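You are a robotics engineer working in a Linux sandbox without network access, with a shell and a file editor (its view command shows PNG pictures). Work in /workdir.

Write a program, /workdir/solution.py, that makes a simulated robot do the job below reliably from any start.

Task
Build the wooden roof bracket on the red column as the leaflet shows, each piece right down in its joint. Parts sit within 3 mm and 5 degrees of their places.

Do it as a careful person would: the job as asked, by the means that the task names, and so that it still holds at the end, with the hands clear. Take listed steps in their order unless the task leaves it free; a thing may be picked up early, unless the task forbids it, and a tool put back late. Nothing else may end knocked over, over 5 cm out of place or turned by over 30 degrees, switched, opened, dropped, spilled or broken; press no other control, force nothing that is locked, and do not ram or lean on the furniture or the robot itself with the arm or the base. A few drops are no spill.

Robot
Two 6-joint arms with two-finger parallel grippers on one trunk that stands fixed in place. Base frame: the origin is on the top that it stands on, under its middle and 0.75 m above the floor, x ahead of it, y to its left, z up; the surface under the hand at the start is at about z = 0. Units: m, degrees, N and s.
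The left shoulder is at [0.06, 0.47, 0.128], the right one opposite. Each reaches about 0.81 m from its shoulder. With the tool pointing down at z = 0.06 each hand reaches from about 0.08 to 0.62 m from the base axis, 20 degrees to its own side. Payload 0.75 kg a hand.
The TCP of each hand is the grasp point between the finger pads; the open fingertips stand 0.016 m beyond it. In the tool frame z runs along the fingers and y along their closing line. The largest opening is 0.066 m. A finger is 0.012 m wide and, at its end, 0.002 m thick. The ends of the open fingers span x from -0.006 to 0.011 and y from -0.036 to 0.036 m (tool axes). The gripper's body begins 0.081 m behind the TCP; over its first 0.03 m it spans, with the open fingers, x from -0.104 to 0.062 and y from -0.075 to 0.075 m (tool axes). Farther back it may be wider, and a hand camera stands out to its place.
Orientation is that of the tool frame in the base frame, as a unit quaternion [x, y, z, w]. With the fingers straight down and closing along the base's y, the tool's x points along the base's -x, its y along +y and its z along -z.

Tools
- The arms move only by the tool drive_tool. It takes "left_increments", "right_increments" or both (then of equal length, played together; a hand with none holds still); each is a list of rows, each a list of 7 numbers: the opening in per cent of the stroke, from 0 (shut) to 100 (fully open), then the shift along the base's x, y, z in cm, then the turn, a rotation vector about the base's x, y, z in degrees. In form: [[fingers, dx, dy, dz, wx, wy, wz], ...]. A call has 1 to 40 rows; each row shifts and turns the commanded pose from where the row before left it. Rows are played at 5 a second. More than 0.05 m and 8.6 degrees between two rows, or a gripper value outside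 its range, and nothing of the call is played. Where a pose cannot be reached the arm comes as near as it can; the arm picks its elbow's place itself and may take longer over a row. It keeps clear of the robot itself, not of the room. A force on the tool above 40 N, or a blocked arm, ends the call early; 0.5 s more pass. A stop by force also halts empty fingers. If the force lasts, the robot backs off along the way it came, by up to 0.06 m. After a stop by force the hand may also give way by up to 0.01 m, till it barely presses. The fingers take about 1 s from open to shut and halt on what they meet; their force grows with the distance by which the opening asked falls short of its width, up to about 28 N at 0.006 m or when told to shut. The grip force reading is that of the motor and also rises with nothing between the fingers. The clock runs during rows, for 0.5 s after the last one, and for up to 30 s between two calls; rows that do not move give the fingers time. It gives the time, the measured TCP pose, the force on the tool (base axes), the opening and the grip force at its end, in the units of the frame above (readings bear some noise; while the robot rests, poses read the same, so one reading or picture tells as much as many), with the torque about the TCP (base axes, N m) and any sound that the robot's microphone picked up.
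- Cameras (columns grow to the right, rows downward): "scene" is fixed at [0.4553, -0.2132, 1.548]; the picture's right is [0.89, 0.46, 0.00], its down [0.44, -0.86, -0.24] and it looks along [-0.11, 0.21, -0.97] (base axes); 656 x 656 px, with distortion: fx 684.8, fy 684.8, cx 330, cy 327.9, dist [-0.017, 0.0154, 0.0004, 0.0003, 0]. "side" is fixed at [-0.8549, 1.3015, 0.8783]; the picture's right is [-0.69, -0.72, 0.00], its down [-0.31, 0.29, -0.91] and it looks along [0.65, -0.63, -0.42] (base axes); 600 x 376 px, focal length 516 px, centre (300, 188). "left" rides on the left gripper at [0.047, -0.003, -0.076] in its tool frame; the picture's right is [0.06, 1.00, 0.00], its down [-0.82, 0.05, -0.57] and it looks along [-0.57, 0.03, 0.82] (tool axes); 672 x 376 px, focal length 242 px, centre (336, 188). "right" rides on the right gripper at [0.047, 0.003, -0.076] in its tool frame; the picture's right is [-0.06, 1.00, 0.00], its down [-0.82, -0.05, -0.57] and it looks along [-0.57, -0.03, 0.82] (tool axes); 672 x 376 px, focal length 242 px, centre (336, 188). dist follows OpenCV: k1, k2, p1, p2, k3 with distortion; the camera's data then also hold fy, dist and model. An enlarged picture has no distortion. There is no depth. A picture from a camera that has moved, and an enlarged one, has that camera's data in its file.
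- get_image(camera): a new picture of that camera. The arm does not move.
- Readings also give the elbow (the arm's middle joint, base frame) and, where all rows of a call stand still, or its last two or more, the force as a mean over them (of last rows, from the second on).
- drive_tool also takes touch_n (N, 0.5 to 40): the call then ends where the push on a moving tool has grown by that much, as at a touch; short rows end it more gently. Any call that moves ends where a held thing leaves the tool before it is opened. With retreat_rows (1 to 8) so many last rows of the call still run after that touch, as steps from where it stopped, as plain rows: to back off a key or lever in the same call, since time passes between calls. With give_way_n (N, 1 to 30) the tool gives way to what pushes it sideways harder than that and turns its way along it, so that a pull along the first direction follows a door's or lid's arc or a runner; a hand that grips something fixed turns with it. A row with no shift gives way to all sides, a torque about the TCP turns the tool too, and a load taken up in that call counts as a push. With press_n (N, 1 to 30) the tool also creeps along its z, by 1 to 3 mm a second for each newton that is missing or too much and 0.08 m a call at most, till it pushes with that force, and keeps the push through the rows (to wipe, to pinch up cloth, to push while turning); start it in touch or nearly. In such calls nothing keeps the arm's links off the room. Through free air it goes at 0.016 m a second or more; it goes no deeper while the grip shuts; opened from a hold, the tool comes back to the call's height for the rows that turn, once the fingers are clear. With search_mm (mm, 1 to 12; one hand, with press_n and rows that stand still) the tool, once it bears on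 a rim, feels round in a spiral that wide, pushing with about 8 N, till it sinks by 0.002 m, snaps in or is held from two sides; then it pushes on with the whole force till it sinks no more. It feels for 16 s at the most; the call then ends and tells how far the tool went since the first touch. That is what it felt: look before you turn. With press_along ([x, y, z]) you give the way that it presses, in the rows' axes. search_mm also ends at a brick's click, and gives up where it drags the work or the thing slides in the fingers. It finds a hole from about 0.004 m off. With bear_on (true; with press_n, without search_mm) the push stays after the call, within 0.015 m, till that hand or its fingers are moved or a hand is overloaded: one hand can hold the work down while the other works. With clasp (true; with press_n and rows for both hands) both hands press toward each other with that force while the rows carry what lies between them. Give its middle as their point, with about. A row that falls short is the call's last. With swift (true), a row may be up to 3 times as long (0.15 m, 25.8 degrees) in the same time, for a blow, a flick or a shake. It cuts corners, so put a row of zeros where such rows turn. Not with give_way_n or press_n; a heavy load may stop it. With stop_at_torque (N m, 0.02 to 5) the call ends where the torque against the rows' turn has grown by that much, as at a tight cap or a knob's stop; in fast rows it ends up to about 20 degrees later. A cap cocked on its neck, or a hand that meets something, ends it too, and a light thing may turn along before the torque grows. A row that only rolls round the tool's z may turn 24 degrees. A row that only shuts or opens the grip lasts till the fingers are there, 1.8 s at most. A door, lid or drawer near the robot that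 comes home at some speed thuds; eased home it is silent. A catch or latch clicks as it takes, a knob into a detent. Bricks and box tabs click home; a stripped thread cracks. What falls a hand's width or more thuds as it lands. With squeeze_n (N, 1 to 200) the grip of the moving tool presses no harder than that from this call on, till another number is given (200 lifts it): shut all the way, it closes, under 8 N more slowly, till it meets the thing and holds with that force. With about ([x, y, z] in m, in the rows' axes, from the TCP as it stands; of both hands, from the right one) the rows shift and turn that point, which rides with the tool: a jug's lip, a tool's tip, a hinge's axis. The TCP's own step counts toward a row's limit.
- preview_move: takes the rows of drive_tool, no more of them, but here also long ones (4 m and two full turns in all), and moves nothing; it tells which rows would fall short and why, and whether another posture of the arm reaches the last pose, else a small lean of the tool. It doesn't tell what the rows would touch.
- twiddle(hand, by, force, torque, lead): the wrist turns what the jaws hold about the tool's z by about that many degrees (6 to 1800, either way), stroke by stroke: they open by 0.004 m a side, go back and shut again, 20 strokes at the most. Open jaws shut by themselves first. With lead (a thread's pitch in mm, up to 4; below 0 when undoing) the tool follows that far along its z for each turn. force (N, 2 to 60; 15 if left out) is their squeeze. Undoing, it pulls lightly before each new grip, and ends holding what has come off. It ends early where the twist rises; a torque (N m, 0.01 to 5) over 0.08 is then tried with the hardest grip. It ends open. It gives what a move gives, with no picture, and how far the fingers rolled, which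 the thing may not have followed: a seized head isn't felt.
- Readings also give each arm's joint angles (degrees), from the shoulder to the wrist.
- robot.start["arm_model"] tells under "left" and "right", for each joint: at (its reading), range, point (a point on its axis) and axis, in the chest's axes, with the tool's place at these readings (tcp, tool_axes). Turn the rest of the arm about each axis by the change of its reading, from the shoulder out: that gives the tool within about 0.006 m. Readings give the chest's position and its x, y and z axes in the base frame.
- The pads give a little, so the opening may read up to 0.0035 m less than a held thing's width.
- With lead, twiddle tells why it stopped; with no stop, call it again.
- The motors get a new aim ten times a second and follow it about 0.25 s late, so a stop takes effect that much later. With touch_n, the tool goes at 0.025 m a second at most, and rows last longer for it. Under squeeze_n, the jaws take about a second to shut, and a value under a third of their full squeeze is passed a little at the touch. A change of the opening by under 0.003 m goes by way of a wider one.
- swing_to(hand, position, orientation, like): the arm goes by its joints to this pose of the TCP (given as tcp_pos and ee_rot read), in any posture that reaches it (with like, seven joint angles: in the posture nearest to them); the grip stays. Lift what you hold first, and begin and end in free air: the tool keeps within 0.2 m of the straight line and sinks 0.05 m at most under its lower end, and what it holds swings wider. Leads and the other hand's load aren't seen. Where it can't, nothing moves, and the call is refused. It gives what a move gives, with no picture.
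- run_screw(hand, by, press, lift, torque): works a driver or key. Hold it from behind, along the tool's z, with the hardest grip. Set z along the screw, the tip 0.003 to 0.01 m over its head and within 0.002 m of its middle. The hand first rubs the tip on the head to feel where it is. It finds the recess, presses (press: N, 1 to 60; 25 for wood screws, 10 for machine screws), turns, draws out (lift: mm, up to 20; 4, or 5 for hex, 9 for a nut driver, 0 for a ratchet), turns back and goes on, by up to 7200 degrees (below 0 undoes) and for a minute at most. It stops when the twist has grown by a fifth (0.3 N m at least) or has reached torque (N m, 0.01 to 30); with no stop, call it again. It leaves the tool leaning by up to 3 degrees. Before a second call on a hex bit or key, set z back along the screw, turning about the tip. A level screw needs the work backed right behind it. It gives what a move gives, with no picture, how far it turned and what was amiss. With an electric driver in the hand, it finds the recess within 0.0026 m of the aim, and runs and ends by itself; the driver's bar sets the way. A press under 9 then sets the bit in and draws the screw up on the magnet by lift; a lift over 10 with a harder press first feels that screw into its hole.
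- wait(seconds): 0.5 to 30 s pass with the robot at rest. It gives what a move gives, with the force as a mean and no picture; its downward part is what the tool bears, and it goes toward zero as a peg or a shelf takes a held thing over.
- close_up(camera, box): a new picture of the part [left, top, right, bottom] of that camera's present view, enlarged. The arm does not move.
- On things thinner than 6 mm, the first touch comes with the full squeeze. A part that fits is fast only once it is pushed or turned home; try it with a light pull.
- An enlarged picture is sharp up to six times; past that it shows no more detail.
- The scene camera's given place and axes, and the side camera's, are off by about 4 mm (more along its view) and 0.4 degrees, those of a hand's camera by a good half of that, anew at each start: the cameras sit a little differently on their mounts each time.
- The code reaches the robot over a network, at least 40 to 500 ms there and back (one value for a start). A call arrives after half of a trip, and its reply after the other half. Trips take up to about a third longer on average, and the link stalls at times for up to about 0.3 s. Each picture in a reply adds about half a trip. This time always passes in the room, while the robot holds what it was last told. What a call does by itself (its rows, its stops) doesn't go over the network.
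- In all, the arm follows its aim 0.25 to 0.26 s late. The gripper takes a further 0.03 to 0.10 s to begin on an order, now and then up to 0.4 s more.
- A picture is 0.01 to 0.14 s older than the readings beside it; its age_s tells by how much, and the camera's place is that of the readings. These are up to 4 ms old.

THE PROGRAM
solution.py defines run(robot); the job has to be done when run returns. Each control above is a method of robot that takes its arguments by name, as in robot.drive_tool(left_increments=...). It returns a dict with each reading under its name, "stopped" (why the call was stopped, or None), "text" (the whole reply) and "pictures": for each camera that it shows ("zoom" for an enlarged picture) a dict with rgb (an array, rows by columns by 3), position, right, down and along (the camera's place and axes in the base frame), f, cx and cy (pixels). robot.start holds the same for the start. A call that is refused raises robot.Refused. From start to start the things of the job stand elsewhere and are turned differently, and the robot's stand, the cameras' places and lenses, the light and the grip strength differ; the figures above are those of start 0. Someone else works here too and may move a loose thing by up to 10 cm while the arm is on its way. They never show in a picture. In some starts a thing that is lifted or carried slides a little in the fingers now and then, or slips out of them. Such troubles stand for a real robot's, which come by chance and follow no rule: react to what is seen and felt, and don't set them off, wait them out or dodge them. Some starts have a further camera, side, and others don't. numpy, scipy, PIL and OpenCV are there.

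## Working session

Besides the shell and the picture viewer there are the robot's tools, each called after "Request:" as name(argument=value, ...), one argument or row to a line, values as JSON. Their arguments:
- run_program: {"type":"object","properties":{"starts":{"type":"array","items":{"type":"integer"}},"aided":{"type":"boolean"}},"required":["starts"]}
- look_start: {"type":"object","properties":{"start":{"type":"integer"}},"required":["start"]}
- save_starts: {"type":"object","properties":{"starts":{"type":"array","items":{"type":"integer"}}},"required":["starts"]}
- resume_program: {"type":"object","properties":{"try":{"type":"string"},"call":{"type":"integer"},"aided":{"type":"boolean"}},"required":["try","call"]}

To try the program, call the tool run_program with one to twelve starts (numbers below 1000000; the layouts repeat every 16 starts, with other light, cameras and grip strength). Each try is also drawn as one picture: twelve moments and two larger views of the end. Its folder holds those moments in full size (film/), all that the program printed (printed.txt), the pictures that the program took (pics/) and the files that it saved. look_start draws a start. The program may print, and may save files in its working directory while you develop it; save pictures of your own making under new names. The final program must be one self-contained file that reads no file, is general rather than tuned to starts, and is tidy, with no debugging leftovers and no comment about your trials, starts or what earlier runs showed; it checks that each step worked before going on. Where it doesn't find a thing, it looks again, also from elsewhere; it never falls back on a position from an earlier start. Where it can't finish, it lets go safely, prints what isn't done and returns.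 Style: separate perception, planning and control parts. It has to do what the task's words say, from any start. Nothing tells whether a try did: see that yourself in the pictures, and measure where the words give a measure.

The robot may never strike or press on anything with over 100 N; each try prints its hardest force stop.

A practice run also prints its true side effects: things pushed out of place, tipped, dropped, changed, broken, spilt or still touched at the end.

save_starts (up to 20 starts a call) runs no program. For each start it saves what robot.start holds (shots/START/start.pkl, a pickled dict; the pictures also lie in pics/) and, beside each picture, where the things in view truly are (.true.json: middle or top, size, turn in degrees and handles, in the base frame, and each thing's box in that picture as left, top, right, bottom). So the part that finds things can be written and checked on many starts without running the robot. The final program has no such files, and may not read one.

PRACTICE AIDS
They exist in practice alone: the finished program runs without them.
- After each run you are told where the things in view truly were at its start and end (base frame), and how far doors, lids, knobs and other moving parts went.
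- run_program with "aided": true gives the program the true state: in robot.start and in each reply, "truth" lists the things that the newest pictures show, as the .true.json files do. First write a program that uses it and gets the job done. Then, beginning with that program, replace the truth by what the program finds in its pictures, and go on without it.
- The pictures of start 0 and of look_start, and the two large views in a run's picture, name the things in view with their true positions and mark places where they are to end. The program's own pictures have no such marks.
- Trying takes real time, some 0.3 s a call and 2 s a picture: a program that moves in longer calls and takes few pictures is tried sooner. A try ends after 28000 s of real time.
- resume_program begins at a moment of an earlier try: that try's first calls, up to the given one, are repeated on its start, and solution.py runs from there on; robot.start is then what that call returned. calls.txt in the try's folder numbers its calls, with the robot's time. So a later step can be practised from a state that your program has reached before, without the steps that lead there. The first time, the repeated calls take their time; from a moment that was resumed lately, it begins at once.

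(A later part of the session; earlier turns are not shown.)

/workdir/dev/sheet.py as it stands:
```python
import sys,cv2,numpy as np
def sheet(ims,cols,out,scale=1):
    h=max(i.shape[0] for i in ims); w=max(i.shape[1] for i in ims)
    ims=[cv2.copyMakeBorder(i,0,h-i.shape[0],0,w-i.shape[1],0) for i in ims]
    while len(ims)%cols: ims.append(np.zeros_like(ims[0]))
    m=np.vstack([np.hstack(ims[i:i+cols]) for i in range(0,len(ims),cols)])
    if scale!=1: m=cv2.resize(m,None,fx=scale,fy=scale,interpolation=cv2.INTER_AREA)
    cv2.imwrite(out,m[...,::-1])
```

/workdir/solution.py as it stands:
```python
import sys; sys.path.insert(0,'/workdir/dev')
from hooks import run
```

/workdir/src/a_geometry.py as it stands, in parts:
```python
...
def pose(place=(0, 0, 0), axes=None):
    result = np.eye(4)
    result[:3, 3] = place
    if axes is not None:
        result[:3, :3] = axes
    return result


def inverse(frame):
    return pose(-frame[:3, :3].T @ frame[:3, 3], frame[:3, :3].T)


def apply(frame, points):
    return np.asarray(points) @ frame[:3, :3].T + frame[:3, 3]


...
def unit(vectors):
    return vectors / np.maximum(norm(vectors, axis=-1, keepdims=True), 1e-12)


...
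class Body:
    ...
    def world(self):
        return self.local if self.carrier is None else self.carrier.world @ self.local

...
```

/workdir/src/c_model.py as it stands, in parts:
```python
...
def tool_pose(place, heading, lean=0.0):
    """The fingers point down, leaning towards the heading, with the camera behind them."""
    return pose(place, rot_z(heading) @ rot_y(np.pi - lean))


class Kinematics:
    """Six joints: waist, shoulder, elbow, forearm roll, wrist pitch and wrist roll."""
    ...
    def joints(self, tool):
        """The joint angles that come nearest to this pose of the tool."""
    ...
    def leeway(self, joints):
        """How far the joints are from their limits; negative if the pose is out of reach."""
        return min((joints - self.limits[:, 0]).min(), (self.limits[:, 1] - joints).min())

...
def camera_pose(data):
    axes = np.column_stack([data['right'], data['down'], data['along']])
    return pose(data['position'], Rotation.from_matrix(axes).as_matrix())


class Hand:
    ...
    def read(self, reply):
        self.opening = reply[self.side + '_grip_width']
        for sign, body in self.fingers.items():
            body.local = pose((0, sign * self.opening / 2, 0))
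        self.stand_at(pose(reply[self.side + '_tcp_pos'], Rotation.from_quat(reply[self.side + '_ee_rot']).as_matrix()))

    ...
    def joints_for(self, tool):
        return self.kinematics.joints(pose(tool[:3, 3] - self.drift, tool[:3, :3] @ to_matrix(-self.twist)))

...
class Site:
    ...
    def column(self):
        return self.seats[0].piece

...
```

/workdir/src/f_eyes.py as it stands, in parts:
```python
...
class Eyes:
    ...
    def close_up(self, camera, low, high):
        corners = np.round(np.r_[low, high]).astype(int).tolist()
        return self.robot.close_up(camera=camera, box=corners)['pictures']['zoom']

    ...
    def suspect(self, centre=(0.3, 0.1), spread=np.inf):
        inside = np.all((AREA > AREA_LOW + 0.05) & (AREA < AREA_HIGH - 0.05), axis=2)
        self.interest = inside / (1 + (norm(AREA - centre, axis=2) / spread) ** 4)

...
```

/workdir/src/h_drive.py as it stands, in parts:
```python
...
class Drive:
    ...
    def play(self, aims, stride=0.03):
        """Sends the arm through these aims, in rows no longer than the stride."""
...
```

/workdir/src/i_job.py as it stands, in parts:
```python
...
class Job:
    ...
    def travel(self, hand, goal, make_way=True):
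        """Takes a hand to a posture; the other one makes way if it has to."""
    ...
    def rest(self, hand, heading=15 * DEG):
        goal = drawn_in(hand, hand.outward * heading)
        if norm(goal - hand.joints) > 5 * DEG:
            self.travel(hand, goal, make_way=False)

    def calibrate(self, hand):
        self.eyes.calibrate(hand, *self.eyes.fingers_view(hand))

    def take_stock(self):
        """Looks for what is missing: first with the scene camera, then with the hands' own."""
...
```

```bash
cd /workdir; cat src/d_tracker.py; cat dev/test_plan.py dev/show.py dev/viz.py; nproc; free -g
```

```text
from c_model import *

# =============================================================================================
# Perception: pictures, and the fit of solid models to their edges
# =============================================================================================

# Each paint as log(red / green), log(blue / green), with the table's grey at zero.
PAINTS = [(NEUTRAL, 0.0, 0.0), (NEUTRAL, 0.01, -0.10), (NEUTRAL, -0.06, 0.14),
          (WOOD, 0.15, -0.22), (GREEN, -0.30, -0.11), (BLUE, -0.26, 0.36), (RED, 0.48, 0.0)]


def tints(rgb):
    logs = np.log(cv2.GaussianBlur(rgb.astype(np.float32), (0, 0), 0.8) + 8)
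    return np.dstack([logs[..., 0] - logs[..., 1], logs[..., 2] - logs[..., 1]])


class Picture:
    """A pinhole picture. Pixel i covers the coordinates from i to i + 1."""

    def __init__(self, data, grey=None):
        self.f, self.centre = data['f'], np.array([data['cx'], data['cy']])
        self.rgb = np.asarray(data['rgb'])
        self.size = np.array(self.rgb.shape[1::-1])
        self.camera = camera_pose(data)
        self.smooth = cv2.GaussianBlur(self.rgb.astype(np.float32), (0, 0), 0.7)
        self.tints = tints(self.rgb)
        self.grey = np.zeros(2) if grey is None else grey

    @cached_property
    def paints(self):
        """For each colour, how surely each pixel shows it, from 0 to 1."""
        tint = self.tints - self.grey.astype(np.float32)
        costs = np.array([(tint[..., 0] - a) ** 2 + (tint[..., 1] - b) ** 2 for _, a, b in PAINTS])
        odds = np.exp(np.maximum(costs.min(0) - costs, -0.2) / 0.009)
        odds /= odds.sum(0)
        return {colour: own for (colour, _, _), own in zip(PAINTS, odds) if colour != NEUTRAL}

    def project(self, points, camera):
        """Pixels and depths of points, seen from the given pose of the camera."""
        local = apply(inverse(camera), points)
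        depth = np.maximum(local[..., 2], 1e-4)
        return local[..., :2] / depth[..., None] * self.f + self.centre, depth

    def rays(self, pixels, camera):
        flat = (np.asarray(pixels, float) - self.centre) / self.f
        local = np.concatenate([flat, np.ones(flat.shape[:-1] + (1,))], axis=-1)
        return local @ camera[:3, :3].T

    def contains(self, pixels, margin=0):
        return np.all((pixels > margin) & (pixels < self.size - margin), axis=-1)


def sample(image, pixels):
    at = (pixels - 0.5).astype(np.float32)
    return cv2.remap(image, at[..., 0], at[..., 1], cv2.INTER_LINEAR, borderMode=cv2.BORDER_REPLICATE)


def first_hits(origin, rays, bodies):
    """For each ray: how many of its lengths lie before the first body, its colour, its index."""
    depth, colour = np.full(len(rays), np.inf), np.full(len(rays), NEUTRAL)
    which = np.full(len(rays), -1)
    directions = unit(rays)
    for index, body in enumerate(bodies):
        back = inverse(body.world)
        towards = body.middle - origin
        near = np.nonzero(towards @ towards - (directions @ towards) ** 2 < body.solid.radius ** 2)[0]
        if len(near):
            hit, paint = body.solid.cast(apply(back, origin), rays[near] @ back[:3, :3].T)
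            nearer = hit < depth[near]
            depth[near[nearer]], colour[near[nearer]], which[near[nearer]] = hit[nearer], paint[nearer], index
    return depth, colour, which


@dataclass
class View:
    """A picture, the body that is its camera, and bodies that only stand in the way."""
    picture: Picture
    camera: Body
    screens: list

    @property
    def origin(self):
        return self.camera.world[:3, 3]

    def project(self, points):
        return self.picture.project(points, self.camera.world)[0]

    def on_level(self, pixels, z):
        """The points at height z that these pixels show."""
        rays = self.picture.rays(pixels, self.camera.world)
        return self.origin + rays * ((z - self.origin[2]) / np.minimum(rays[..., 2:], -1e-3))

    def cover(self, body, others):
        """How much of the body should be in sight, and how much of that has its colour (0 to 1)."""
        corners = self.project(apply(body.world, body.solid.corners))
        pixels = np.array(list(itertools.product(*np.linspace(corners.min(0), corners.max(0), 36).T)))
        rays = self.picture.rays(pixels, self.camera.world)
        depth, colour, _ = first_hits(self.origin, rays, [body])
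        own = np.isfinite(depth) & (colour != STONE)
        pixels, rays, depth, colour = pixels[own], rays[own], depth[own], colour[own]
        seen = self.picture.contains(pixels) & (first_hits(self.origin, rays, others + self.screens)[0] > depth)
        agree = sum(sample(self.picture.paints[paint], pixels[None, seen & (colour == paint)]).sum()
                    for paint in np.unique(colour[seen]))
        return seen.sum() / max(1, len(seen)), agree / max(1, seen.sum())


class Outline:
    """Points on the edges that a camera should see of some bodies."""

    def __init__(self, view, bodies, stride):
        picture, camera = view.picture, view.camera.world
        origin = camera[:3, 3]
        columns = []
        for index, body in enumerate(bodies):
            solid, world = body.solid, body.world
            facing = np.einsum('nfk,nk->nf', solid.faces, unit(apply(inverse(world), origin) - solid.points))
            sharp = np.sum(solid.faces[:, 0] * solid.faces[:, 1], axis=1) < 0.85
            rim = facing.min(1) <= 0
            points = apply(world, solid.points)
            pixels, depth = picture.project(points, camera)
            along = picture.project(points + solid.tangents @ world[:3, :3].T * solid.spacing, camera)[0] - pixels
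            every = np.maximum(1, np.round(stride / np.maximum(norm(along, axis=1), 0.05))).astype(int)
            keep = (facing.max(1) > 0) & (rim | sharp) & (depth > 0.02) & picture.contains(pixels, 4)
            keep &= (solid.edge_ranks % every == np.minimum(every // 2, 2)) & (rim | (solid.edge_colours < STONE))
            normal = unit(along[keep, ::-1] * [1, -1])
            outward = solid.faces[keep].sum(1) @ world[:3, :3].T
            back_face = solid.faces[np.nonzero(keep)[0], facing[keep].argmin(1)] @ world[:3, :3].T
            outward = np.where(rim[keep, None], unit(outward) + 0.01 * back_face, outward)
            side = picture.project(points[keep] + 1e-4 * outward, camera)[0] - pixels[keep]
            normal *= np.where(np.sum(side * normal, axis=1) < 0, -1, 1)[:, None]
            columns.append((np.full(keep.sum(), index), solid.points[keep], points[keep], pixels[keep], normal,
                            rim[keep], solid.edge_colours[keep], solid.edge_ids[keep] + 1000 * index))
        owner, local, points, pixels, normal, rim, colour, edge = map(np.concatenate, zip(*columns))
        rays = points - origin
        depth = first_hits(origin, rays, bodies + view.screens)[0]
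        keep = (1 - depth) * norm(rays, axis=1) < 0.4 * MM
        behind = np.full(len(keep), -1)
        probe = keep & rim
        outer_rays = picture.rays(pixels[probe] + 2.0 * normal[probe], camera)
        behind[probe] = first_hits(origin, outer_rays, bodies)[1]
        self.bodies, self.owner, self.local = bodies, owner[keep], local[keep]
        self.normal, self.colour, self.edge = normal[keep], colour[keep], edge[keep]
        self.border = (rim & (behind != colour))[keep]

    def __len__(self):
        return len(self.owner)

    def points(self):
        worlds = np.array([body.world for body in self.bodies])[self.owner]
        return np.einsum('nij,nj->ni', worlds[:, :3, :3], self.local) + worlds[:, :3, 3]


def colour_steps(picture, outline, pixels, reach):
    """Offsets along the normals to where each edge's colour ends, and which were found."""
    width = 3 if reach < 10 else 5
    steps = np.arange(-reach - width, reach + width + 1.0)
    lines = pixels[:, None] + steps[None, :, None] * outline.normal[:, None]
    profile = np.zeros(lines.shape[:2], np.float32)
    for colour in (WOOD, GREEN, BLUE, RED):
        own = outline.border & (outline.colour == colour)
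        if own.any():
            profile[own] = sample(picture.paints[colour], lines[own])
    kernel = np.r_[np.ones(width), 0, -np.ones(width)][None] / width
    drop = cv2.filter2D(profile, -1, kernel)[:, width:-width]
    steps = steps[width:-width]
    best = np.argmax(drop * (1 - 0.4 * (steps / reach) ** 2), axis=1)
    return steps[best], drop[np.arange(len(best)), best] > 0.45


def contrast_steps(picture, outline, pixels, reach):
    """Offsets along the normals to the nearest clear edge in the picture, and which were found."""
    steps = np.arange(-reach - 1, reach + 1.01, 0.5)
    lines = pixels[:, None] + steps[None, :, None] * outline.normal[:, None]
    along = outline.normal[:, None, ::-1] * [1, -1]
    profile = sum(sample(picture.smooth, lines + side * along) for side in (-2, -1, 0, 1, 2)) / 5
    slope = norm(profile[:, 2:] - profile[:, :-2], axis=2)
    inner = slope[:, 1:-1]
    peaks = (inner >= slope[:, :-2]) & (inner > slope[:, 2:])
    steps = steps[2:-2]
    best = np.argmax(peaks * np.sqrt(inner) * np.exp(-0.5 * (steps / (0.7 * reach)) ** 2), axis=1)
    rows = np.arange(len(best))
    before, peak, after = (slope[rows, best + i] for i in range(3))
    refined = steps[best] + 0.25 * (before - after) / np.minimum(before - 2 * peak + after, -1e-6)
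    clear = peak > 1.2 + 0.012 * profile.mean((1, 2)) + 1.3 * slope.min(1)
    return refined, peaks[rows, best] & clear


# The stages of a fit: how many pixels to search, and whether by colour or by contrast.
COARSE = ((24, True), (24, True), (12, True), (6, True), (3, False), (2, False), (2, False))
MEDIUM = COARSE[2:]
FINE = ((5, True), (3, False), (2, False), (2, False))


class Fit:
    """Adjusts the poses of some bodies till their edges lie on those in the pictures."""

    def __init__(self):
        self.bodies, self.homes, self.stiffness = [], [], []
        self.views, self.covariance, self.expected, self.found = [], None, Counter(), Counter()

    def free(self, body, shift, turn, axes=np.eye(3), home=None):
        """Lets a body stray from its home by about so much, along and about the given axes."""
        own = body.world[:3, :3].T @ axes
        self.bodies.append(body)
        self.homes.append(body.local.copy() if home is None else home)
        self.stiffness += [own / np.broadcast_to(spread, 3) ** 2 @ own.T for spread in (shift, turn)]
        return self

    def run(self, views, bodies, stages=MEDIUM):
        prior = weight = block_diag(*self.stiffness)
        self.views = views
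        for number, (reach, by_colour) in enumerate(stages if bodies else ()):
            if number == 0 or stages[number - 1] != stages[number]:
                outlines = [Outline(view, bodies, 8 if by_colour else 5) for view in views]
            terms = [self._measure(view, outline, reach, by_colour)
                     for view, outline in zip(views, outlines) if len(outline)]
            if not terms:
                break
            rows, offsets, weights, owner, expected = map(np.concatenate, zip(*terms))
            strayed = np.concatenate([step_between(home, body.local) for home, body in zip(self.homes, self.bodies)])
            step = np.zeros(len(strayed))
            for scale in np.geomspace(reach / 2, max(0.6, reach / 6), 4):
                trust = weights / (1 + ((offsets - rows @ step) / scale) ** 2) ** 2
                weight = prior + rows.T @ (rows * trust[:, None])
                step = np.linalg.solve(weight, rows.T @ (trust * offsets) - prior @ strayed)
            for body, own in zip(self.bodies, step.reshape(-1, 6)):
                body.local = nudged(body.local, own)
            good = np.abs(offsets - rows @ step) < (2.5 if by_colour else 1.2)
            for index, body in enumerate(bodies):
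                self.expected[body] = int(np.sum(expected == index))
                self.found[body] = int(np.sum(good & (owner == index)))
        self.covariance = np.linalg.inv(weight)
        return self

    def share(self, *bodies):
        """How much of these bodies' edges the pictures bear out, from 0 to 1."""
        return sum(self.found[body] for body in bodies) / (3 + sum(self.expected[body] for body in bodies))

    def doubt(self, body, other):
        """Standard deviation of the body's place relative to the other, along the base's axes."""
        points = np.tile(body.world[:3, 3], (3, 1))
        rows = self._jacobian(points, np.eye(3), body) - self._jacobian(points, np.eye(3), other)
        return np.sqrt(np.diag(rows @ self.covariance @ rows.T))

    def _jacobian(self, points, gradients, body):
        """How gradients . points changes with the poses, for points that ride on the body."""
        rows = np.zeros((len(points), len(self.bodies), 6))
        for link in body.chain():
            if link in self.bodies:
                world = link.world
                gradient = gradients @ world[:3, :3]
                rows[:, self.bodies.index(link)] = np.c_[gradient, np.cross(apply(inverse(world), points), gradient)]
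        return rows.reshape(len(points), 6 * len(self.bodies))

    def _measure(self, view, outline, reach, by_colour):
        picture, camera = view.picture, view.camera
        points, world = outline.points(), camera.world
        pixels, depth = picture.project(points, world)
        offsets, found = (colour_steps if by_colour else contrast_steps)(picture, outline, pixels, reach)
        usable = outline.border & (outline.colour < STONE) if by_colour else np.ones(len(outline), bool)
        points, depth, normal, owner = points[found], depth[found], outline.normal[found], outline.owner[found]
        inward = -np.sum(normal * (pixels[found] - picture.centre), axis=1) / picture.f
        gradients = np.c_[normal, inward] @ world[:3, :3].T * (picture.f / depth)[:, None]
        rows = -self._jacobian(points, gradients, camera)
        for index in np.unique(owner):
            own = owner == index
            rows[own] += self._jacobian(points[own], gradients[own], outline.bodies[index])
        # The points of one edge share its errors, so that a long edge counts for little more than a short one.
        _, edge, count = np.unique(outline.edge[found], return_inverse=True, return_counts=True)
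        slack = np.where(outline.colour[found] == STONE, 0.4, np.where(outline.border[found], 0.06, 0.12)) * MM
        shared = (slack * picture.f / depth) ** 2 + (1.0 if by_colour else 0.15) ** 2
        weights = 1 / (0.4 ** 2 + shared * count[edge] / 2)
        return rows, offsets[found], weights, owner, outline.owner[usable]


def register(mover, views, bodies, reach):
    """Shifts a body, and all that it carries, to where the colours' borders best match the pictures."""
    steps = np.linspace(-reach, reach, 13)
    shifts = np.array(box(steps, steps, steps))
    scores = np.ones(len(shifts))
    for view in views:
        outline = Outline(view, bodies, 20)
        signs = np.array([(mover in body.chain()) - (mover in view.camera.chain()) for body in bodies])[outline.owner]
        for colour, paint in view.picture.paints.items():
            own = outline.border & (outline.colour == colour) & (signs != 0)
            if own.any():
                points = outline.points()[own] + shifts[:, None] * signs[own, None]
                pixels, depth = view.picture.project(points, view.camera.world)
                across = outline.normal[own] * (reach / 7 * view.picture.f / depth)[..., None]
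                scores += np.sum(sample(paint, pixels - across) - sample(paint, pixels + across), axis=1)
    best = shifts[np.argmax(scores * (1 - 0.25 * np.sum(shifts ** 2, axis=1) / reach ** 2))]
    mover.local = nudged(mover.local, np.r_[best @ mover.world[:3, :3], 0, 0, 0])
import sys,pickle,json,time; sys.path.insert(0,'/workdir/src')
from g_planner import *
np.set_printoptions(precision=2,suppress=True,linewidth=200)
KINDS={k.name:k for k in [LARGE,SMALL]+sum(BARS,[])}
def truth_site(s):
    d=pickle.load(open(f'/workdir/shots/{s}/start.pkl','rb')); S=Site(d); seen=[]
    import glob
    for s2 in (s%16,s%16+16):
      for f in glob.glob(f'/workdir/shots/{s2}/pics/*.true.json'):
        for t in json.load(open(f))['things']:
            if any(norm(np.array(t['centre'])-c)<.01 for c in seen): continue
            seen.append(np.array(t['centre'])); F=pose((*t['centre'][:2],t['foot_top_z'][0]),rot_z(t['yaw']*DEG))
            if t['name']=='model column': S.seats[0].piece=Piece(COLUMN,pose(F[:3,3],rot_z(90*DEG+wrap(t['yaw']*DEG,90*DEG))))
            elif t['name'] in KINDS: S.loose.append(Piece(KINDS[t['name']],F))
    S.rough[:]=0
    l=pickle.load(open('/workdir/dev/leaflets.pkl','rb'))[s%16]; S.leaflet=Body(pose((*l[:2],0),rot_z(l[2])),LEAFLET)
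    return S
if __name__=='__main__':
  for s in map(int,sys.argv[1:]):
    S=truth_site(s); out=[]; t0=time.time()
    for h in S.hands: h.stand_at(h.kinematics.tool(drawn_in(h,h.outward*20*DEG)))
    print('start',s,len(S.loose),'missing',{k.name:v for k,v in S.missing().items()})
    for seat in S.seats[1:]:
        txt=''
        for _ in range(5):
            p=plan_pick(S)
            if not p: txt+='NOPICK'+str([(q.world[:3,3],yaw_of(q.world)/DEG,[round(best_reach(Obstacles(S,h,[q],False),q.kind,q.world,hold,True).cost,1) for h in S.hands for hold,c in holds(q.kind)]) for q in S.loose if q.kind is seat.kind]); break
            h=p.hand; S.loose.remove(p.piece); h.held=p.piece; p.piece.carrier=h.tool; p.piece.local=inverse(p.hold); p.piece.hand_to(None); h.take(p.piece); p.hold=inverse(p.piece.local)
            txt+='%s%d/%d'%(h.side[0].upper(),round(np.arcsin(p.hold[0,2]+p.hold[1,2])/DEG),round(p.hold[0,3]/MM))+('X' if abs(p.hold[0,1])>.7 else '')
            d=p.piece.kind is seat.kind and plan_delivery(S,h,seat)
            if d:
                q0=h.joints; q=swung_up(h,h.joints_for(d.frame@d.hold),.04); h.stand_at(h.kinematics.tool(q)); w=plan_watch(S,h,seat); h.stand_at(h.kinematics.tool(q0))
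                txt+='(%.1f)'%(p.cost); h.give_up(); break
            r=plan_relay(S,h,p.piece,p.hold,S.seat_for(p.piece.kind)); h.give_up(); p.piece.local=r.frame; S.loose.append(p.piece); txt+='>'
        seat.piece=Piece(seat.kind,seat.home); seat.piece.carrier=seat.carrier.piece
        out.append(txt)
    print('  ',' '.join(out),'%.0fs'%(time.time()-t0))
import sys,glob,cv2; sys.path.insert(0,'/workdir/dev')
from sheet import sheet
d=glob.glob('/workdir/runs/%03d_start%s'%(int(sys.argv[1].split(':')[0]),sys.argv[1].split(':')[1] if ':' in sys.argv[1] else '*'))[0]
ims=[]
for n in sys.argv[2:]:
    for f in glob.glob(d+'/v%03d_*.jpg'%int(n)):
        im=cv2.imread(f)[...,::-1]
        if im.shape[0]>400: im=cv2.resize(im,None,fx=376/im.shape[0],fy=376/im.shape[0],interpolation=cv2.INTER_AREA)
        ims+=[im[:,i:i+672] for i in range(0,im.shape[1],672)]
sheet(ims,2,'/tmp/a.png',0.85 if len(ims)>4 else 1)
import sys; sys.path.insert(0,'/workdir/src'); sys.path.insert(0,'/workdir/dev')
from d_tracker import *
from sheet import sheet
def overlay(view,bodies,k=1,gain=1.3):
    picture=view.picture
    im=np.clip(cv2.resize(picture.rgb,None,fx=k,fy=k,interpolation=cv2.INTER_CUBIC)*gain,0,255).astype(np.uint8)
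    o=Outline(view,bodies,5)
    if len(o):
        px=view.project(o.points()); off,f=contrast_steps(picture,o,px,2)
        for p,ff,of in zip(px,f,off):
            c=(0,255,255) if ff and abs(of)<1.2 else (255,0,255)
            cv2.circle(im,(int((p[0]*k-.5)*8),int((p[1]*k-.5)*8)),8 if k>1 else 6,c,-1,cv2.LINE_AA,3)
    return im
2
               total        used        free      shared  buff/cache   available
Mem:               3           0           3           0           0           3
Swap:              0           0           0
```

```bash
cd /workdir/runs/020_start1; ls | grep -v '^v' | head -20; sed -n 40,46p calls.txt | cut -c1-400; cat ../../dev/ctl.py; ls ../; ls ../*/ -d | wc -l; find ../ -name '*.pkl' | head -50
```

```text
calls.txt
film
film.png
log.txt
moves.pkl
pics
printed.txt
solution.py
40 54.5 s drive_tool
41 55.3 s drive_tool
42 56.2 s drive_tool
43 57.0 s drive_tool
44 57.1 s close_up
45 57.3 s close_up
46 58.6 s drive_tool
import sys; sys.path.insert(0,'/workdir/src'); sys.path.insert(0,'/workdir/dev')
from e_kinematics import *
import pickle,time
BAND=np.array([.15,.6,.3,.18,.18,.2])*DEG
class Arm:
    def __init__(s,robot,side):
        s.robot,s.side=robot,side; s.kin=Kinematics(robot.start,side); s.read(robot.start); s.cmd=s.T.copy(); s.grip=100; s.slack=np.zeros(6); s.calls=0
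    def read(s,r):
        s.r=r; s.T=pose(r[s.side+'_tcp_pos'],Rotation.from_quat(r[s.side+'_ee_rot']).as_matrix()); s.width=r[s.side+'_grip_width']
        s.q=np.delete(r[s.side+'_joint angles'],2)*DEG*[-1,1,1,-1,1,-1]
    def play(s,poses,grip=None,**k):
        if grip is not None: s.grip=grip
        rows=[]; q0=s.q; c0=s.kin.joints(s.cmd)
        for T in poses:
            rows.append([float(s.grip),*((T[:3,3]-s.cmd[:3,3])*100).tolist(),*(to_turn(T[:3,:3]@s.cmd[:3,:3].T)/DEG).tolist()]); s.cmd=T.copy()
        for i in range(0,len(rows),40):
            r=s.robot.drive_tool(**{s.side+'_increments':rows[i:i+40]},**k); s.read(r); s.calls+=1
            if r['stopped']:
                print('STOP',r['stopped']); s.cmd=s.T.copy(); break
        moved=s.q-q0
        s.slack=np.where(abs(moved)>.15*DEG,np.sign(moved)*BAND*.7,np.clip(s.slack+s.kin.joints(s.cmd)-c0-moved,-3*BAND,3*BAND))
        return r
    def go(s,T,grip=None):
        a=s.kin.joints(s.cmd); b=s.kin.joints(T) if np.ndim(T)==2 else T
        n=1
        while True:
            P=[s.kin.tool(a+(b-a)*i/n) for i in range(n+1)]
            if all(norm(p[:3,3]-q[:3,3])<0.04 and norm(to_turn(p[:3,:3]@q[:3,:3].T))<8*DEG for p,q in zip(P,P[1:])): break
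            n+=1
        return s.play(P[1:],grip)
    def error(s,G): return np.r_[G[:3,3]-s.T[:3,3],to_turn(G[:3,:3]@s.T[:3,:3].T)]
    def settle(s,G,tol,n=25,log=None,ridge=.5,minstep=.06,creep=.07,gain=.9):
        for i in range(n):
            e=s.error(G)/tol
            if log is not None: log.append(np.r_[e*tol/np.r_[[MM]*3,[DEG]*3],s.slack/DEG])
            if norm(e[:2])<=1 and abs(e[2:]).max()<=1: return i
            J=s.kin.jacobian(s.kin.joints(s.T),s.T[:3,3])/tol[:,None]*DEG
            best=None
            for act in itertools.product((False,True),repeat=6):
                act=np.array(act)
                if not act.any(): continue
                A=J[:,act]; d=np.linalg.solve(A.T@A+ridge*np.eye(act.sum()),A.T@e)
                c=np.sum((e-A@d)**2)+ridge*d@d+np.sum(A**2)*minstep**2+.05*act.sum()
                if best is None or c<best[0]: best=c,act,d
            _,act,d=best; want=np.zeros(6); want[act]=d*DEG*gain
            sg=np.sign(want); tgt=sg*np.maximum(BAND*.7+abs(want),sg*s.slack+creep*DEG)
            tgt=np.where(act,tgt,np.clip(s.slack,-.3*BAND,.3*BAND))
            s.go(s.kin.joints(s.cmd)+tgt-s.slack)
        return n
002_start0
003_start1
004_start0
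005_start0
006_start0
007_start0
008_start0
009_start0
010_start0
011_start0
012_start0
014_start0
015_start7
016_start23
016_start24
017_start0
017_start1
017_start10
017_start2
017_start27
017_start28
017_start29
017_start3
017_start4
017_start5
017_start6
017_start9
018_start1
019_start1
020_start1
30
../017_start10/out.pkl
../017_start0/out.pkl
../019_start1/moves.pkl
../017_start9/out.pkl
../017_start28/out.pkl
../017_start4/out.pkl
../006_start0/pics.pkl
../017_start2/out.pkl
../009_start0/pics.pkl
../017_start27/out.pkl
../015_start7/pics.pkl
../015_start7/out.pkl
../020_start1/moves.pkl
../017_start6/out.pkl
../014_start0/pics.pkl
../012_start0/out.pkl
../007_start0/pics.pkl
../017_start1/out.pkl
../018_start1/moves.pkl
../010_start0/pics.pkl
../017_start3/out.pkl
../016_start23/out.pkl
../016_start24/out.pkl
../017_start29/out.pkl
../017_start5/out.pkl
```

```bash
cd /workdir/runs; for d in 017_*; do echo $d $(stat -c '%w' $d | cut -c12-19) $(stat -c '%y' $d/out.pkl | cut -c12-19) $(stat -c '%y' $d/film.png | cut -c12-19) $(wc -l < $d/calls.txt); done; awk '{print $4}' 020_start1/calls.txt | sort | uniq -c; cat 017_start0/solution.py | head -30; ls 020_start1/pics | wc -l; du -sh 020_start1; df -h /workdir | tail -1
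```

```text
017_start0 19:07:41 19:08:06 00:00:00 14
017_start1 19:07:59 19:08:21 00:00:00 12
017_start10 19:08:20 19:08:41 00:00:00 13
017_start2 19:08:20 19:08:47 00:00:00 14
017_start27 19:07:40 19:08:04 00:00:00 14
017_start28 19:07:41 19:08:05 00:00:00 13
017_start29 19:08:00 19:08:30 00:00:00 14
017_start3 19:08:01 19:08:30 00:00:00 14
017_start4 19:07:39 19:08:09 00:00:00 14
017_start5 19:08:21 19:08:42 00:00:00 13
017_start6 19:08:00 19:08:27 00:00:00 14
017_start9 19:08:17 19:08:35 00:00:00 14
    219 close_up
    507 drive_tool
import sys; sys.path.insert(0,'/workdir/dev')
from ctl import *
def run(robot):
    L=Arm(robot,'left'); R=Arm(robot,'right'); out={}
    for A,s in ((L,1),(R,-1)):
        h=s*100*DEG; A.go(tool_pose(A.kin.shoulder*[1,1,0]+rot_z(h)@[0.3,0,0.24],h))
    out['full']=robot.get_image(camera='scene')['pictures']['scene']
    out['zoom1']=robot.close_up(camera='scene',box=[0,0,656,656])['pictures']['zoom']
    pic=Picture(out['full']); out['tiles']=[]; t=time.time()
    px=pic.project(np.array(box((-0.06,0.7),(-0.6,0.8),(0,))))[0]
    area=np.zeros((656,656),np.uint8); cv2.fillConvexPoly(area,cv2.convexHull(px.astype(np.int32)),1)
    for i in range(3):
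        for j in range(3):
            b=[i*214,j*214,i*214+228,j*214+228]
            if area[b[1]:b[3],b[0]:b[2]].any(): out['tiles'].append((b,robot.close_up(camera='scene',box=b)['pictures']['zoom']))

    out['left']=robot.get_image(camera='left')['pictures']['left']
    pickle.dump(out,open('out.pkl','wb'))
446
81M	020_start1
/dev/vda        252G  2.3G   79G   3% /
```

```bash
cd /workdir; cat > dev/exp_id.py <<'EOF'
import sys; sys.path.insert(0,'/workdir/src'); sys.path.insert(0,'/workdir/dev')
import os,pickle
from i_job import *
class Rec:
    def __init__(s,r): s._r=r; s.start=r.start; s.Refused=r.Refused; s.last=None
    def __getattr__(s,k):
        f=getattr(s._r,k)
        def g(**kw):
            r=f(**kw)
            if k=='drive_tool': s.last=r
            return r
        return g
def run(robot):
    n=int(os.getcwd().split('start')[-1]); R=Rec(robot); job=Job(R); S=job.site
    job.eyes.suspect()
    for h in S.hands: job.calibrate(h)
    job.take_stock()
    col=S.column.world[:3,3]; out=dict(start={k:v for k,v in robot.start.items() if k!='pictures'},rows=[],col=S.column.world)
    def rec(tag,d,pic=False):
        h=d.hand; r=R.last; row=dict(tag=tag,side=h.side,aim=d.aim.copy(),cmd=d.command.copy(),pos=r[h.side+'_tcp_pos'],rot=r[h.side+'_ee_rot'],ja=r[h.side+'_joint angles'],t=r['t'])
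        if pic:
            z=robot.close_up(camera=h.side,box=[236,110,436,222])['pictures']['zoom']; row['pic']={k:(np.asarray(v)[...,1] if k=='rgb' else v) for k,v in z.items()}
        out['rows'].append(row)
    rng=np.random.default_rng(n)
    hands=sorted(S.hands,key=lambda h:norm(h.base.world[:3,3]-col))
    for h in hands[:1] if n%2 else hands:
        d=job.drives[h]; v=col-h.base.world[:3,3]; head=np.arctan2(v[1],v[0])
        for k,(dh,lean) in enumerate([(30,15)] if n%2 else [(40,10),(-50,25)]):
            goal=h.joints_for(tool_pose(col+[0,0,0.17],head+dh*DEG,lean*DEG))
            if h.kinematics.leeway(goal)<0: continue
            job.travel(h,goal); rec('arrive',d,n%2); a0=d.aim.copy()
            if n%2:
                for j in range(6):
                    st=[.15,.3,.2,.15,.15,.2][j]
                    for s in [1]*4+[-1]*8+[1]*4:
                        d.play([d.aim+np.eye(6)[j]*s*st*DEG]); rec('sweep%d'%j,d,True)
            else:
                for i in range(90):
                    act=rng.random(6)<.4
                    d.play([np.where(act,a0+rng.normal(0,1,6)*np.array([.3,.7,.5,.35,.35,.35])*DEG,d.aim)]); rec('rand',d)
        job.rest(h)
    pickle.dump(out,open('out.pkl','wb'))
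EOF
cat > solution.py <<'EOF'
import sys; sys.path.insert(0,'/workdir/dev')
from exp_id import run
EOF
```

```text
(no output)
```

Request:
run_program(
  starts=[1,2,5,6],
  aided=true,
)

```text
start 1: the program ran to its end; ended at 130 s after 206 calls; force stops 0; side effects: none; picture: runs/021_start1/film.png
truly, at the start (base frame, m): model column middle [0.293, 0.042, 0.047], turned -156.0 degrees; large block middle [0.338, -0.24, 0.021], turned 130.0 degrees; short green arm middle [0.278, 0.408, 0.018], turned 1.0 degrees; short blue arm middle [0.281, 0.27, 0.018], turned 1.0 degrees; small block middle [0.352, -0.316, 0.014], turned 149.0 degrees; small block middle [0.248, -0.42, 0.01], turned 19.0 degrees; small block middle [0.335, 0.156, 0.01], turned 176.0 degrees; small block middle [0.488, -0.275, 0.01], turned 173.0 degrees; long green arm middle [0.28, 0.316, 0.018], turned 1.0 degrees; long blue arm middle [0.356, 0.571, 0.014], turned 171.0 degrees; small block middle [0.168, 0.017, 0.01], turned -50.0 degrees; small block middle [0.476, -0.389, 0.01], turned 179.0 degrees; small block middle [0.045, -0.305, 0.01], turned -102.0 degrees; small block middle [0.094, -0.189, 0.01], turned 172.0 degrees; green beam middle [0.282, 0.224, 0.015], turned 1.0 degrees; blue beam middle [0.287, 0.361, 0.015], turned 1.0 degrees
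truly, at the end (base frame, m): model column middle [0.293, 0.042, 0.047], turned -156.0 degrees; large block middle [0.338, -0.24, 0.021], turned 130.0 degrees; short green arm middle [0.278, 0.408, 0.018], turned 1.0 degrees; short blue arm middle [0.281, 0.27, 0.018], turned 1.0 degrees; small block middle [0.352, -0.316, 0.014], turned 149.0 degrees; small block middle [0.248, -0.42, 0.01], turned 19.0 degrees; small block middle [0.335, 0.156, 0.01], turned 176.0 degrees; small block middle [0.488, -0.275, 0.01], turned 173.0 degrees; long green arm middle [0.28, 0.316, 0.018], turned 1.0 degrees; long blue arm middle [0.356, 0.571, 0.014], turned 171.0 degrees; small block middle [0.168, 0.017, 0.01], turned -50.0 degrees; small block middle [0.476, -0.389, 0.01], turned 179.0 degrees; small block middle [0.045, -0.305, 0.01], turned -102.0 degrees; small block middle [0.094, -0.189, 0.01], turned 172.0 degrees; green beam middle [0.282, 0.224, 0.015], turned 1.0 degrees; blue beam middle [0.287, 0.361, 0.015], turned 1.0 degrees

start 2: the program ran to its end; ended at 371 s after 291 calls; force stops 0; side effects: none; picture: runs/021_start2/film.png
truly, at the start (base frame, m): model column middle [0.328, -0.041, 0.047], turned -94.0 degrees; large block middle [0.28, -0.224, 0.021], turned -122.0 degrees; short green arm middle [0.355, 0.364, 0.018], turned 0.0 degrees; short blue arm middle [0.359, 0.521, 0.014], turned -171.0 degrees; small block middle [0.167, -0.266, 0.01], turned 51.0 degrees; small block middle [0.444, -0.443, 0.01], turned -155.0 degrees; small block middle [0.541, -0.299, 0.01], turned 70.0 degrees; small block middle [0.06, -0.083, 0.01], turned 154.0 degrees; long green arm middle [0.345, 0.218, 0.018], turned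 2.0 degrees; long blue arm middle [0.355, 0.41, 0.018], turned 0.0 degrees; small block middle [0.49, -0.361, 0.01], turned -112.0 degrees; small block middle [0.439, -0.217, 0.014], turned 130.0 degrees; small block middle [0.386, -0.277, 0.014], turned 48.0 degrees; small block middle [0.431, -0.124, 0.01], turned -172.0 degrees; green beam middle [0.187, 0.135, 0.011], turned -20.0 degrees; blue beam middle [0.355, 0.318, 0.015], turned 0.0 degrees
truly, at the end (base frame, m): model column middle [0.328, -0.041, 0.047], turned -94.0 degrees; large block middle [0.28, -0.224, 0.021], turned -122.0 degrees; short green arm middle [0.355, 0.364, 0.018], turned 0.0 degrees; short blue arm middle [0.359, 0.521, 0.014], turned -171.0 degrees; small block middle [0.167, -0.266, 0.01], turned 51.0 degrees; small block middle [0.444, -0.443, 0.01], turned -155.0 degrees; small block middle [0.541, -0.299, 0.01], turned 70.0 degrees; small block middle [0.06, -0.083, 0.01], turned 154.0 degrees; long green arm middle [0.345, 0.218, 0.018], turned 2.0 degrees; long blue arm middle [0.355, 0.41, 0.018], turned 0.0 degrees; small block middle [0.49, -0.361, 0.01], turned -112.0 degrees; small block middle [0.439, -0.217, 0.014], turned 130.0 degrees; small block middle [0.386, -0.277, 0.014], turned 48.0 degrees; small block middle [0.431, -0.124, 0.01], turned -172.0 degrees; green beam middle [0.187, 0.135, 0.011], turned -20.0 degrees; blue beam middle [0.355, 0.318, 0.015], turned 0.0 degrees

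start 5: the program ran to its end; ended at 129 s after 210 calls; force stops 0; side effects: none; picture: runs/021_start5/film.png
truly, at the start (base frame, m): model column middle [0.342, -0.006, 0.047], turned -87.0 degrees; large block middle [0.142, -0.091, 0.017], turned -147.0 degrees; short green arm middle [0.423, 0.265, 0.018], turned 161.0 degrees; short blue arm middle [0.289, 0.116, 0.014], turned -167.0 degrees; small block middle [0.336, -0.307, 0.014], turned 61.0 degrees; small block middle [0.126, -0.176, 0.01], turned 45.0 degrees; small block middle [0.547, -0.352, 0.01], turned 56.0 degrees; small block middle [0.516, -0.269, 0.01], turned 9.0 degrees; long green arm middle [0.375, 0.521, 0.014], turned -178.0 degrees; long blue arm middle [0.355, 0.41, 0.018], turned 0.0 degrees; small block middle [0.357, -0.12, 0.01], turned 109.0 degrees; small block middle [0.318, -0.225, 0.014], turned 135.0 degrees; small block middle [0.205, -0.418, 0.01], turned -175.0 degrees; small block middle [0.456, -0.024, 0.01], turned -146.0 degrees; green beam middle [0.165, 0.211, 0.011], turned -79.0 degrees; blue beam middle [0.361, 0.358, 0.015], turned 173.0 degrees
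truly, at the end (base frame, m): model column middle [0.342, -0.006, 0.047], turned -87.0 degrees; large block middle [0.142, -0.091, 0.017], turned -147.0 degrees; short green arm middle [0.423, 0.265, 0.018], turned 161.0 degrees; short blue arm middle [0.289, 0.116, 0.014], turned -167.0 degrees; small block middle [0.336, -0.307, 0.014], turned 61.0 degrees; small block middle [0.126, -0.176, 0.01], turned 45.0 degrees; small block middle [0.547, -0.352, 0.01], turned 56.0 degrees; small block middle [0.516, -0.269, 0.01], turned 9.0 degrees; long green arm middle [0.375, 0.521, 0.014], turned -178.0 degrees; long blue arm middle [0.355, 0.41, 0.018], turned 0.0 degrees; small block middle [0.357, -0.12, 0.01], turned 109.0 degrees; small block middle [0.318, -0.225, 0.014], turned 135.0 degrees; small block middle [0.205, -0.418, 0.01], turned -175.0 degrees; small block middle [0.456, -0.024, 0.01], turned -146.0 degrees; green beam middle [0.165, 0.211, 0.011], turned -79.0 degrees; blue beam middle [0.361, 0.358, 0.015], turned 173.0 degrees

start 6: the program ran to its end; ended at 360 s after 384 calls; force stops 0; side effects: none; picture: runs/021_start6/film.png
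truly, at the start (base frame, m): model column middle [0.305, -0.022, 0.047], turned 19.0 degrees; large block middle [0.282, -0.348, 0.021], turned 3.0 degrees; short green arm middle [0.288, 0.105, 0.014], turned 172.0 degrees; short blue arm middle [0.355, 0.226, 0.018], turned 0.0 degrees; small block middle [0.375, -0.335, 0.014], turned -50.0 degrees; small block middle [0.186, -0.068, 0.01], turned 176.0 degrees; small block middle [0.24, -0.233, 0.014], turned 100.0 degrees; small block middle [0.181, -0.282, 0.01], turned -175.0 degrees; long green arm middle [0.428, 0.017, 0.014], turned -100.0 degrees; long blue arm middle [0.357, 0.502, 0.014], turned -31.0 degrees; small block middle [0.327, -0.477, 0.01], turned -7.0 degrees; small block middle [0.091, -0.126, 0.01], turned -43.0 degrees; small block middle [0.209, -0.495, 0.01], turned 128.0 degrees; small block middle [0.6, -0.315, 0.01], turned 7.0 degrees; green beam middle [0.355, 0.18, 0.015], turned 0.0 degrees; blue beam middle [0.345, 0.357, 0.015], turned -176.0 degrees
truly, at the end (base frame, m): model column middle [0.305, -0.022, 0.047], turned 19.0 degrees; large block middle [0.282, -0.348, 0.021], turned 3.0 degrees; short green arm middle [0.288, 0.105, 0.014], turned 172.0 degrees; short blue arm middle [0.355, 0.226, 0.018], turned 0.0 degrees; small block middle [0.375, -0.335, 0.014], turned -50.0 degrees; small block middle [0.186, -0.068, 0.01], turned 176.0 degrees; small block middle [0.24, -0.233, 0.014], turned 100.0 degrees; small block middle [0.181, -0.282, 0.01], turned -175.0 degrees; long green arm middle [0.428, 0.017, 0.014], turned -100.0 degrees; long blue arm middle [0.357, 0.502, 0.014], turned -31.0 degrees; small block middle [0.327, -0.477, 0.01], turned -7.0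 degrees; small block middle [0.091, -0.126, 0.01], turned -43.0 degrees; small block middle [0.209, -0.495, 0.01], turned 128.0 degrees; small block middle [0.6, -0.315, 0.01], turned 7.0 degrees; green beam middle [0.355, 0.18, 0.015], turned 0.0 degrees; blue beam middle [0.345, 0.357, 0.015], turned -176.0 degrees
```

```bash
cd /workdir; cat > /tmp/an1.py <<'EOF'
import sys,pickle; sys.path.insert(0,'/workdir/src')
from c_model import *
import matplotlib; matplotlib.use('Agg'); import matplotlib.pyplot as plt
np.set_printoptions(precision=2,suppress=True,linewidth=200)
fig,ax=plt.subplots(4,6,figsize=(18,11))
for n,s in enumerate((1,5)):
    o=pickle.load(open(f'runs/021_start{s}/out.pkl','rb')); rows=o['rows']; K=Kinematics(o['start'],rows[0]['side'])
    for r in rows:
        r['T']=pose(r['pos'],Rotation.from_quat(r['rot']).as_matrix()); r['qi']=K.joints(r['T']); r['qj']=np.delete(r['ja'],2)*DEG*[-1,1,1,-1,1,-1]
    print(rows[0]['ja'],rows[0]['pos'],rows[0]['rot'],{k:v for k,v in rows[0]['pic'].items() if k!='rgb'})
    print('qi-qj',np.mean([r['qi']-r['qj'] for r in rows],0)/DEG,np.std([r['qi']-r['qj'] for r in rows],0)/DEG)
    for j in range(6):
        idx=[i for i,r in enumerate(rows) if r['tag']=='sweep%d'%j]; R=rows[idx[0]-1:idx[-1]+1]
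        A=np.array([r['aim'][j]-R[0]['aim'][j] for r in R])/DEG
        for k in range(6):
            ax[2*n,j].plot(A,[(r['qj'][k]-R[0]['qj'][k])/DEG for r in R],'.-',lw=2 if k==j else .5,label=str(k))
        ax[2*n,j].plot(A,[(r['qi'][j]-R[0]['qi'][j])/DEG for r in R],'k--',lw=1); ax[2*n,j].grid()
        # image motion
        im0=R[0]['pic']['rgb'].astype(np.float32); win=cv2.createHanningWindow(im0.shape[::-1],cv2.CV_32F); P=R[0]['pic']
        C0=camera_pose(P); ray=C0[:3,2]; pt=C0[:3,3]+ray*(0.085-C0[2,3])/ray[2]
        sh=np.array([cv2.phaseCorrelate(im0.copy(),r['pic']['rgb'].astype(np.float32),win)[0] for r in R])
        def px(C): l=apply(inverse(C),pt); return l[:2]/l[2]*P['f']
        pr=np.array([px(camera_pose(r['pic'])) for r in R]); mm=norm(pt-C0[:3,3])/P['f']*1000
        u=unit(pr[np.argmax(norm(pr,axis=1))])
        ax[2*n+1,j].plot(pr@u*mm,sh@u*mm,'.-'); ax[2*n+1,j].plot(pr@u*mm,pr@u*mm,'k:'); ax[2*n+1,j].grid()
ax[0,0].legend(); plt.tight_layout(); plt.savefig('/tmp/a.png',dpi=75)
EOF
python3 /tmp/an1.py
```

```text
Traceback (most recent call last):
  File "/tmp/an1.py", line 3, in <module>
    import matplotlib; matplotlib.use('Agg'); import matplotlib.pyplot as plt
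    ^^^^^^^^^^^^^^^^^
ModuleNotFoundError: No module named 'matplotlib'
```

```bash
cd /workdir; cat > dev/plot.py <<'EOF'
import numpy as np, cv2
COL=[(200,0,0),(0,150,0),(0,0,220),(200,120,0),(150,0,150),(0,150,150),(0,0,0),(130,130,130)]
class Ax:
    def __init__(s): s.l=[]; s.title=''
    def plot(s,x,y,c=None,line=True,w=1): s.l.append((np.array(x,float),np.array(y,float),COL[(len(s.l) if c is None else c)%8],line,w))
    def draw(s,W,H):
        im=np.full((H,W,3),255,np.uint8)
        if not s.l: return im
        X=np.concatenate([l[0] for l in s.l]); Y=np.concatenate([l[1] for l in s.l])
        x0,x1,y0,y1=X.min(),X.max()+1e-9,Y.min(),Y.max()+1e-9
        f=lambda x,y:(int(34+(x-x0)/(x1-x0)*(W-42)),int(H-16-(y-y0)/(y1-y0)*(H-32)))
        def ticks(a,b):
            st=10**np.floor(np.log10((b-a)/3)); st*=next(k for k in (1,2,5,10) if (b-a)/(st*k)<8); return np.arange(np.ceil(a/st),b/st)*st
        for t in ticks(x0,x1): cv2.line(im,f(t,y0),f(t,y1),(225,)*3); cv2.putText(im,'%g'%round(t,4),(f(t,y0)[0]-8,H-3),0,.33,(0,0,0))
        for t in ticks(y0,y1): cv2.line(im,f(x0,t),f(x1,t),(225,)*3); cv2.putText(im,'%g'%round(t,4),(1,f(x0,t)[1]+3),0,.33,(0,0,0))
        for x,y,c,line,w in s.l:
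            p=[f(a,b) for a,b in zip(x,y)]
            for q in p: cv2.circle(im,q,w+(not line),c,-1)
            if line: cv2.polylines(im,[np.array(p)],False,c,w,cv2.LINE_AA)
        cv2.putText(im,s.title,(40,11),0,.4,(0,0,0)); return im
def grid(r,c): return np.array([[Ax() for _ in range(c)] for _ in range(r)])
def save(ax,W=240,H=220,path='/tmp/a.png'): cv2.imwrite(path,np.vstack([np.hstack([a.draw(W,H) for a in row]) for row in ax])[...,::-1])
EOF
python3 - <<'EOF'
import re
s=open('/tmp/an1.py').read()
s=s.replace("import matplotlib; matplotlib.use('Agg'); import matplotlib.pyplot as plt","sys.path.insert(0,'/workdir/dev'); import plot")
s=s.replace("fig,ax=plt.subplots(4,6,figsize=(18,11))","ax=plot.grid(4,6)").replace(",'.-',lw=2 if k==j else .5,label=str(k))",",w=2 if k==j else 1)").replace(",'k--',lw=1); ax[2*n,j].grid()",")").replace(",'.-')",")").replace(",'k:'); ax[2*n+1,j].grid()",",7)").replace("ax[0,0].legend(); plt.tight_layout(); plt.savefig('/tmp/a.png',dpi=75)","plot.save(ax)")
open('/tmp/an1.py','w').write(s)
EOF
python3 /tmp/an1.py
```

```text
[66.3, 15.8, 0.0, 82.3, -9.4, 70.0, 35.5] [0.2801, 0.0451, 0.1656] [0.282, 0.951, -0.031, 0.127] {'position': array([0.22, 0.08, 0.23]), 'right': array([ 0.49,  0.87, -0.  ]), 'down': array([ 0.56, -0.32,  0.77]), 'along': array([ 0.67, -0.38, -0.64]), 'f': 811.1, 'cx': 336.0, 'cy': 261.9, 'age_s': 0.069}
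qi-qj [-0.01 -0.01  0.01  0.03 -0.04 -0.07] [0.04 0.05 0.07 0.06 0.08 0.07]
[56.1, 29.3, 0.0, 61.1, 8.6, 78.2, -33.8] [0.3361, -0.0071, 0.1653] [-0.695, 0.708, 0.093, 0.083] {'position': array([ 0.33, -0.07,  0.23]), 'right': array([-1.  ,  0.08,  0.03]), 'down': array([0.07, 0.65, 0.76]), 'along': array([ 0.04,  0.76, -0.65]), 'f': 811.1, 'cx': 336.0, 'cy': 261.9, 'age_s': 0.024}
qi-qj [111.56  -0.02   0.03  17.21  -0.06 -67.84] [0.35 0.05 0.09 0.23 0.09 0.36]
```

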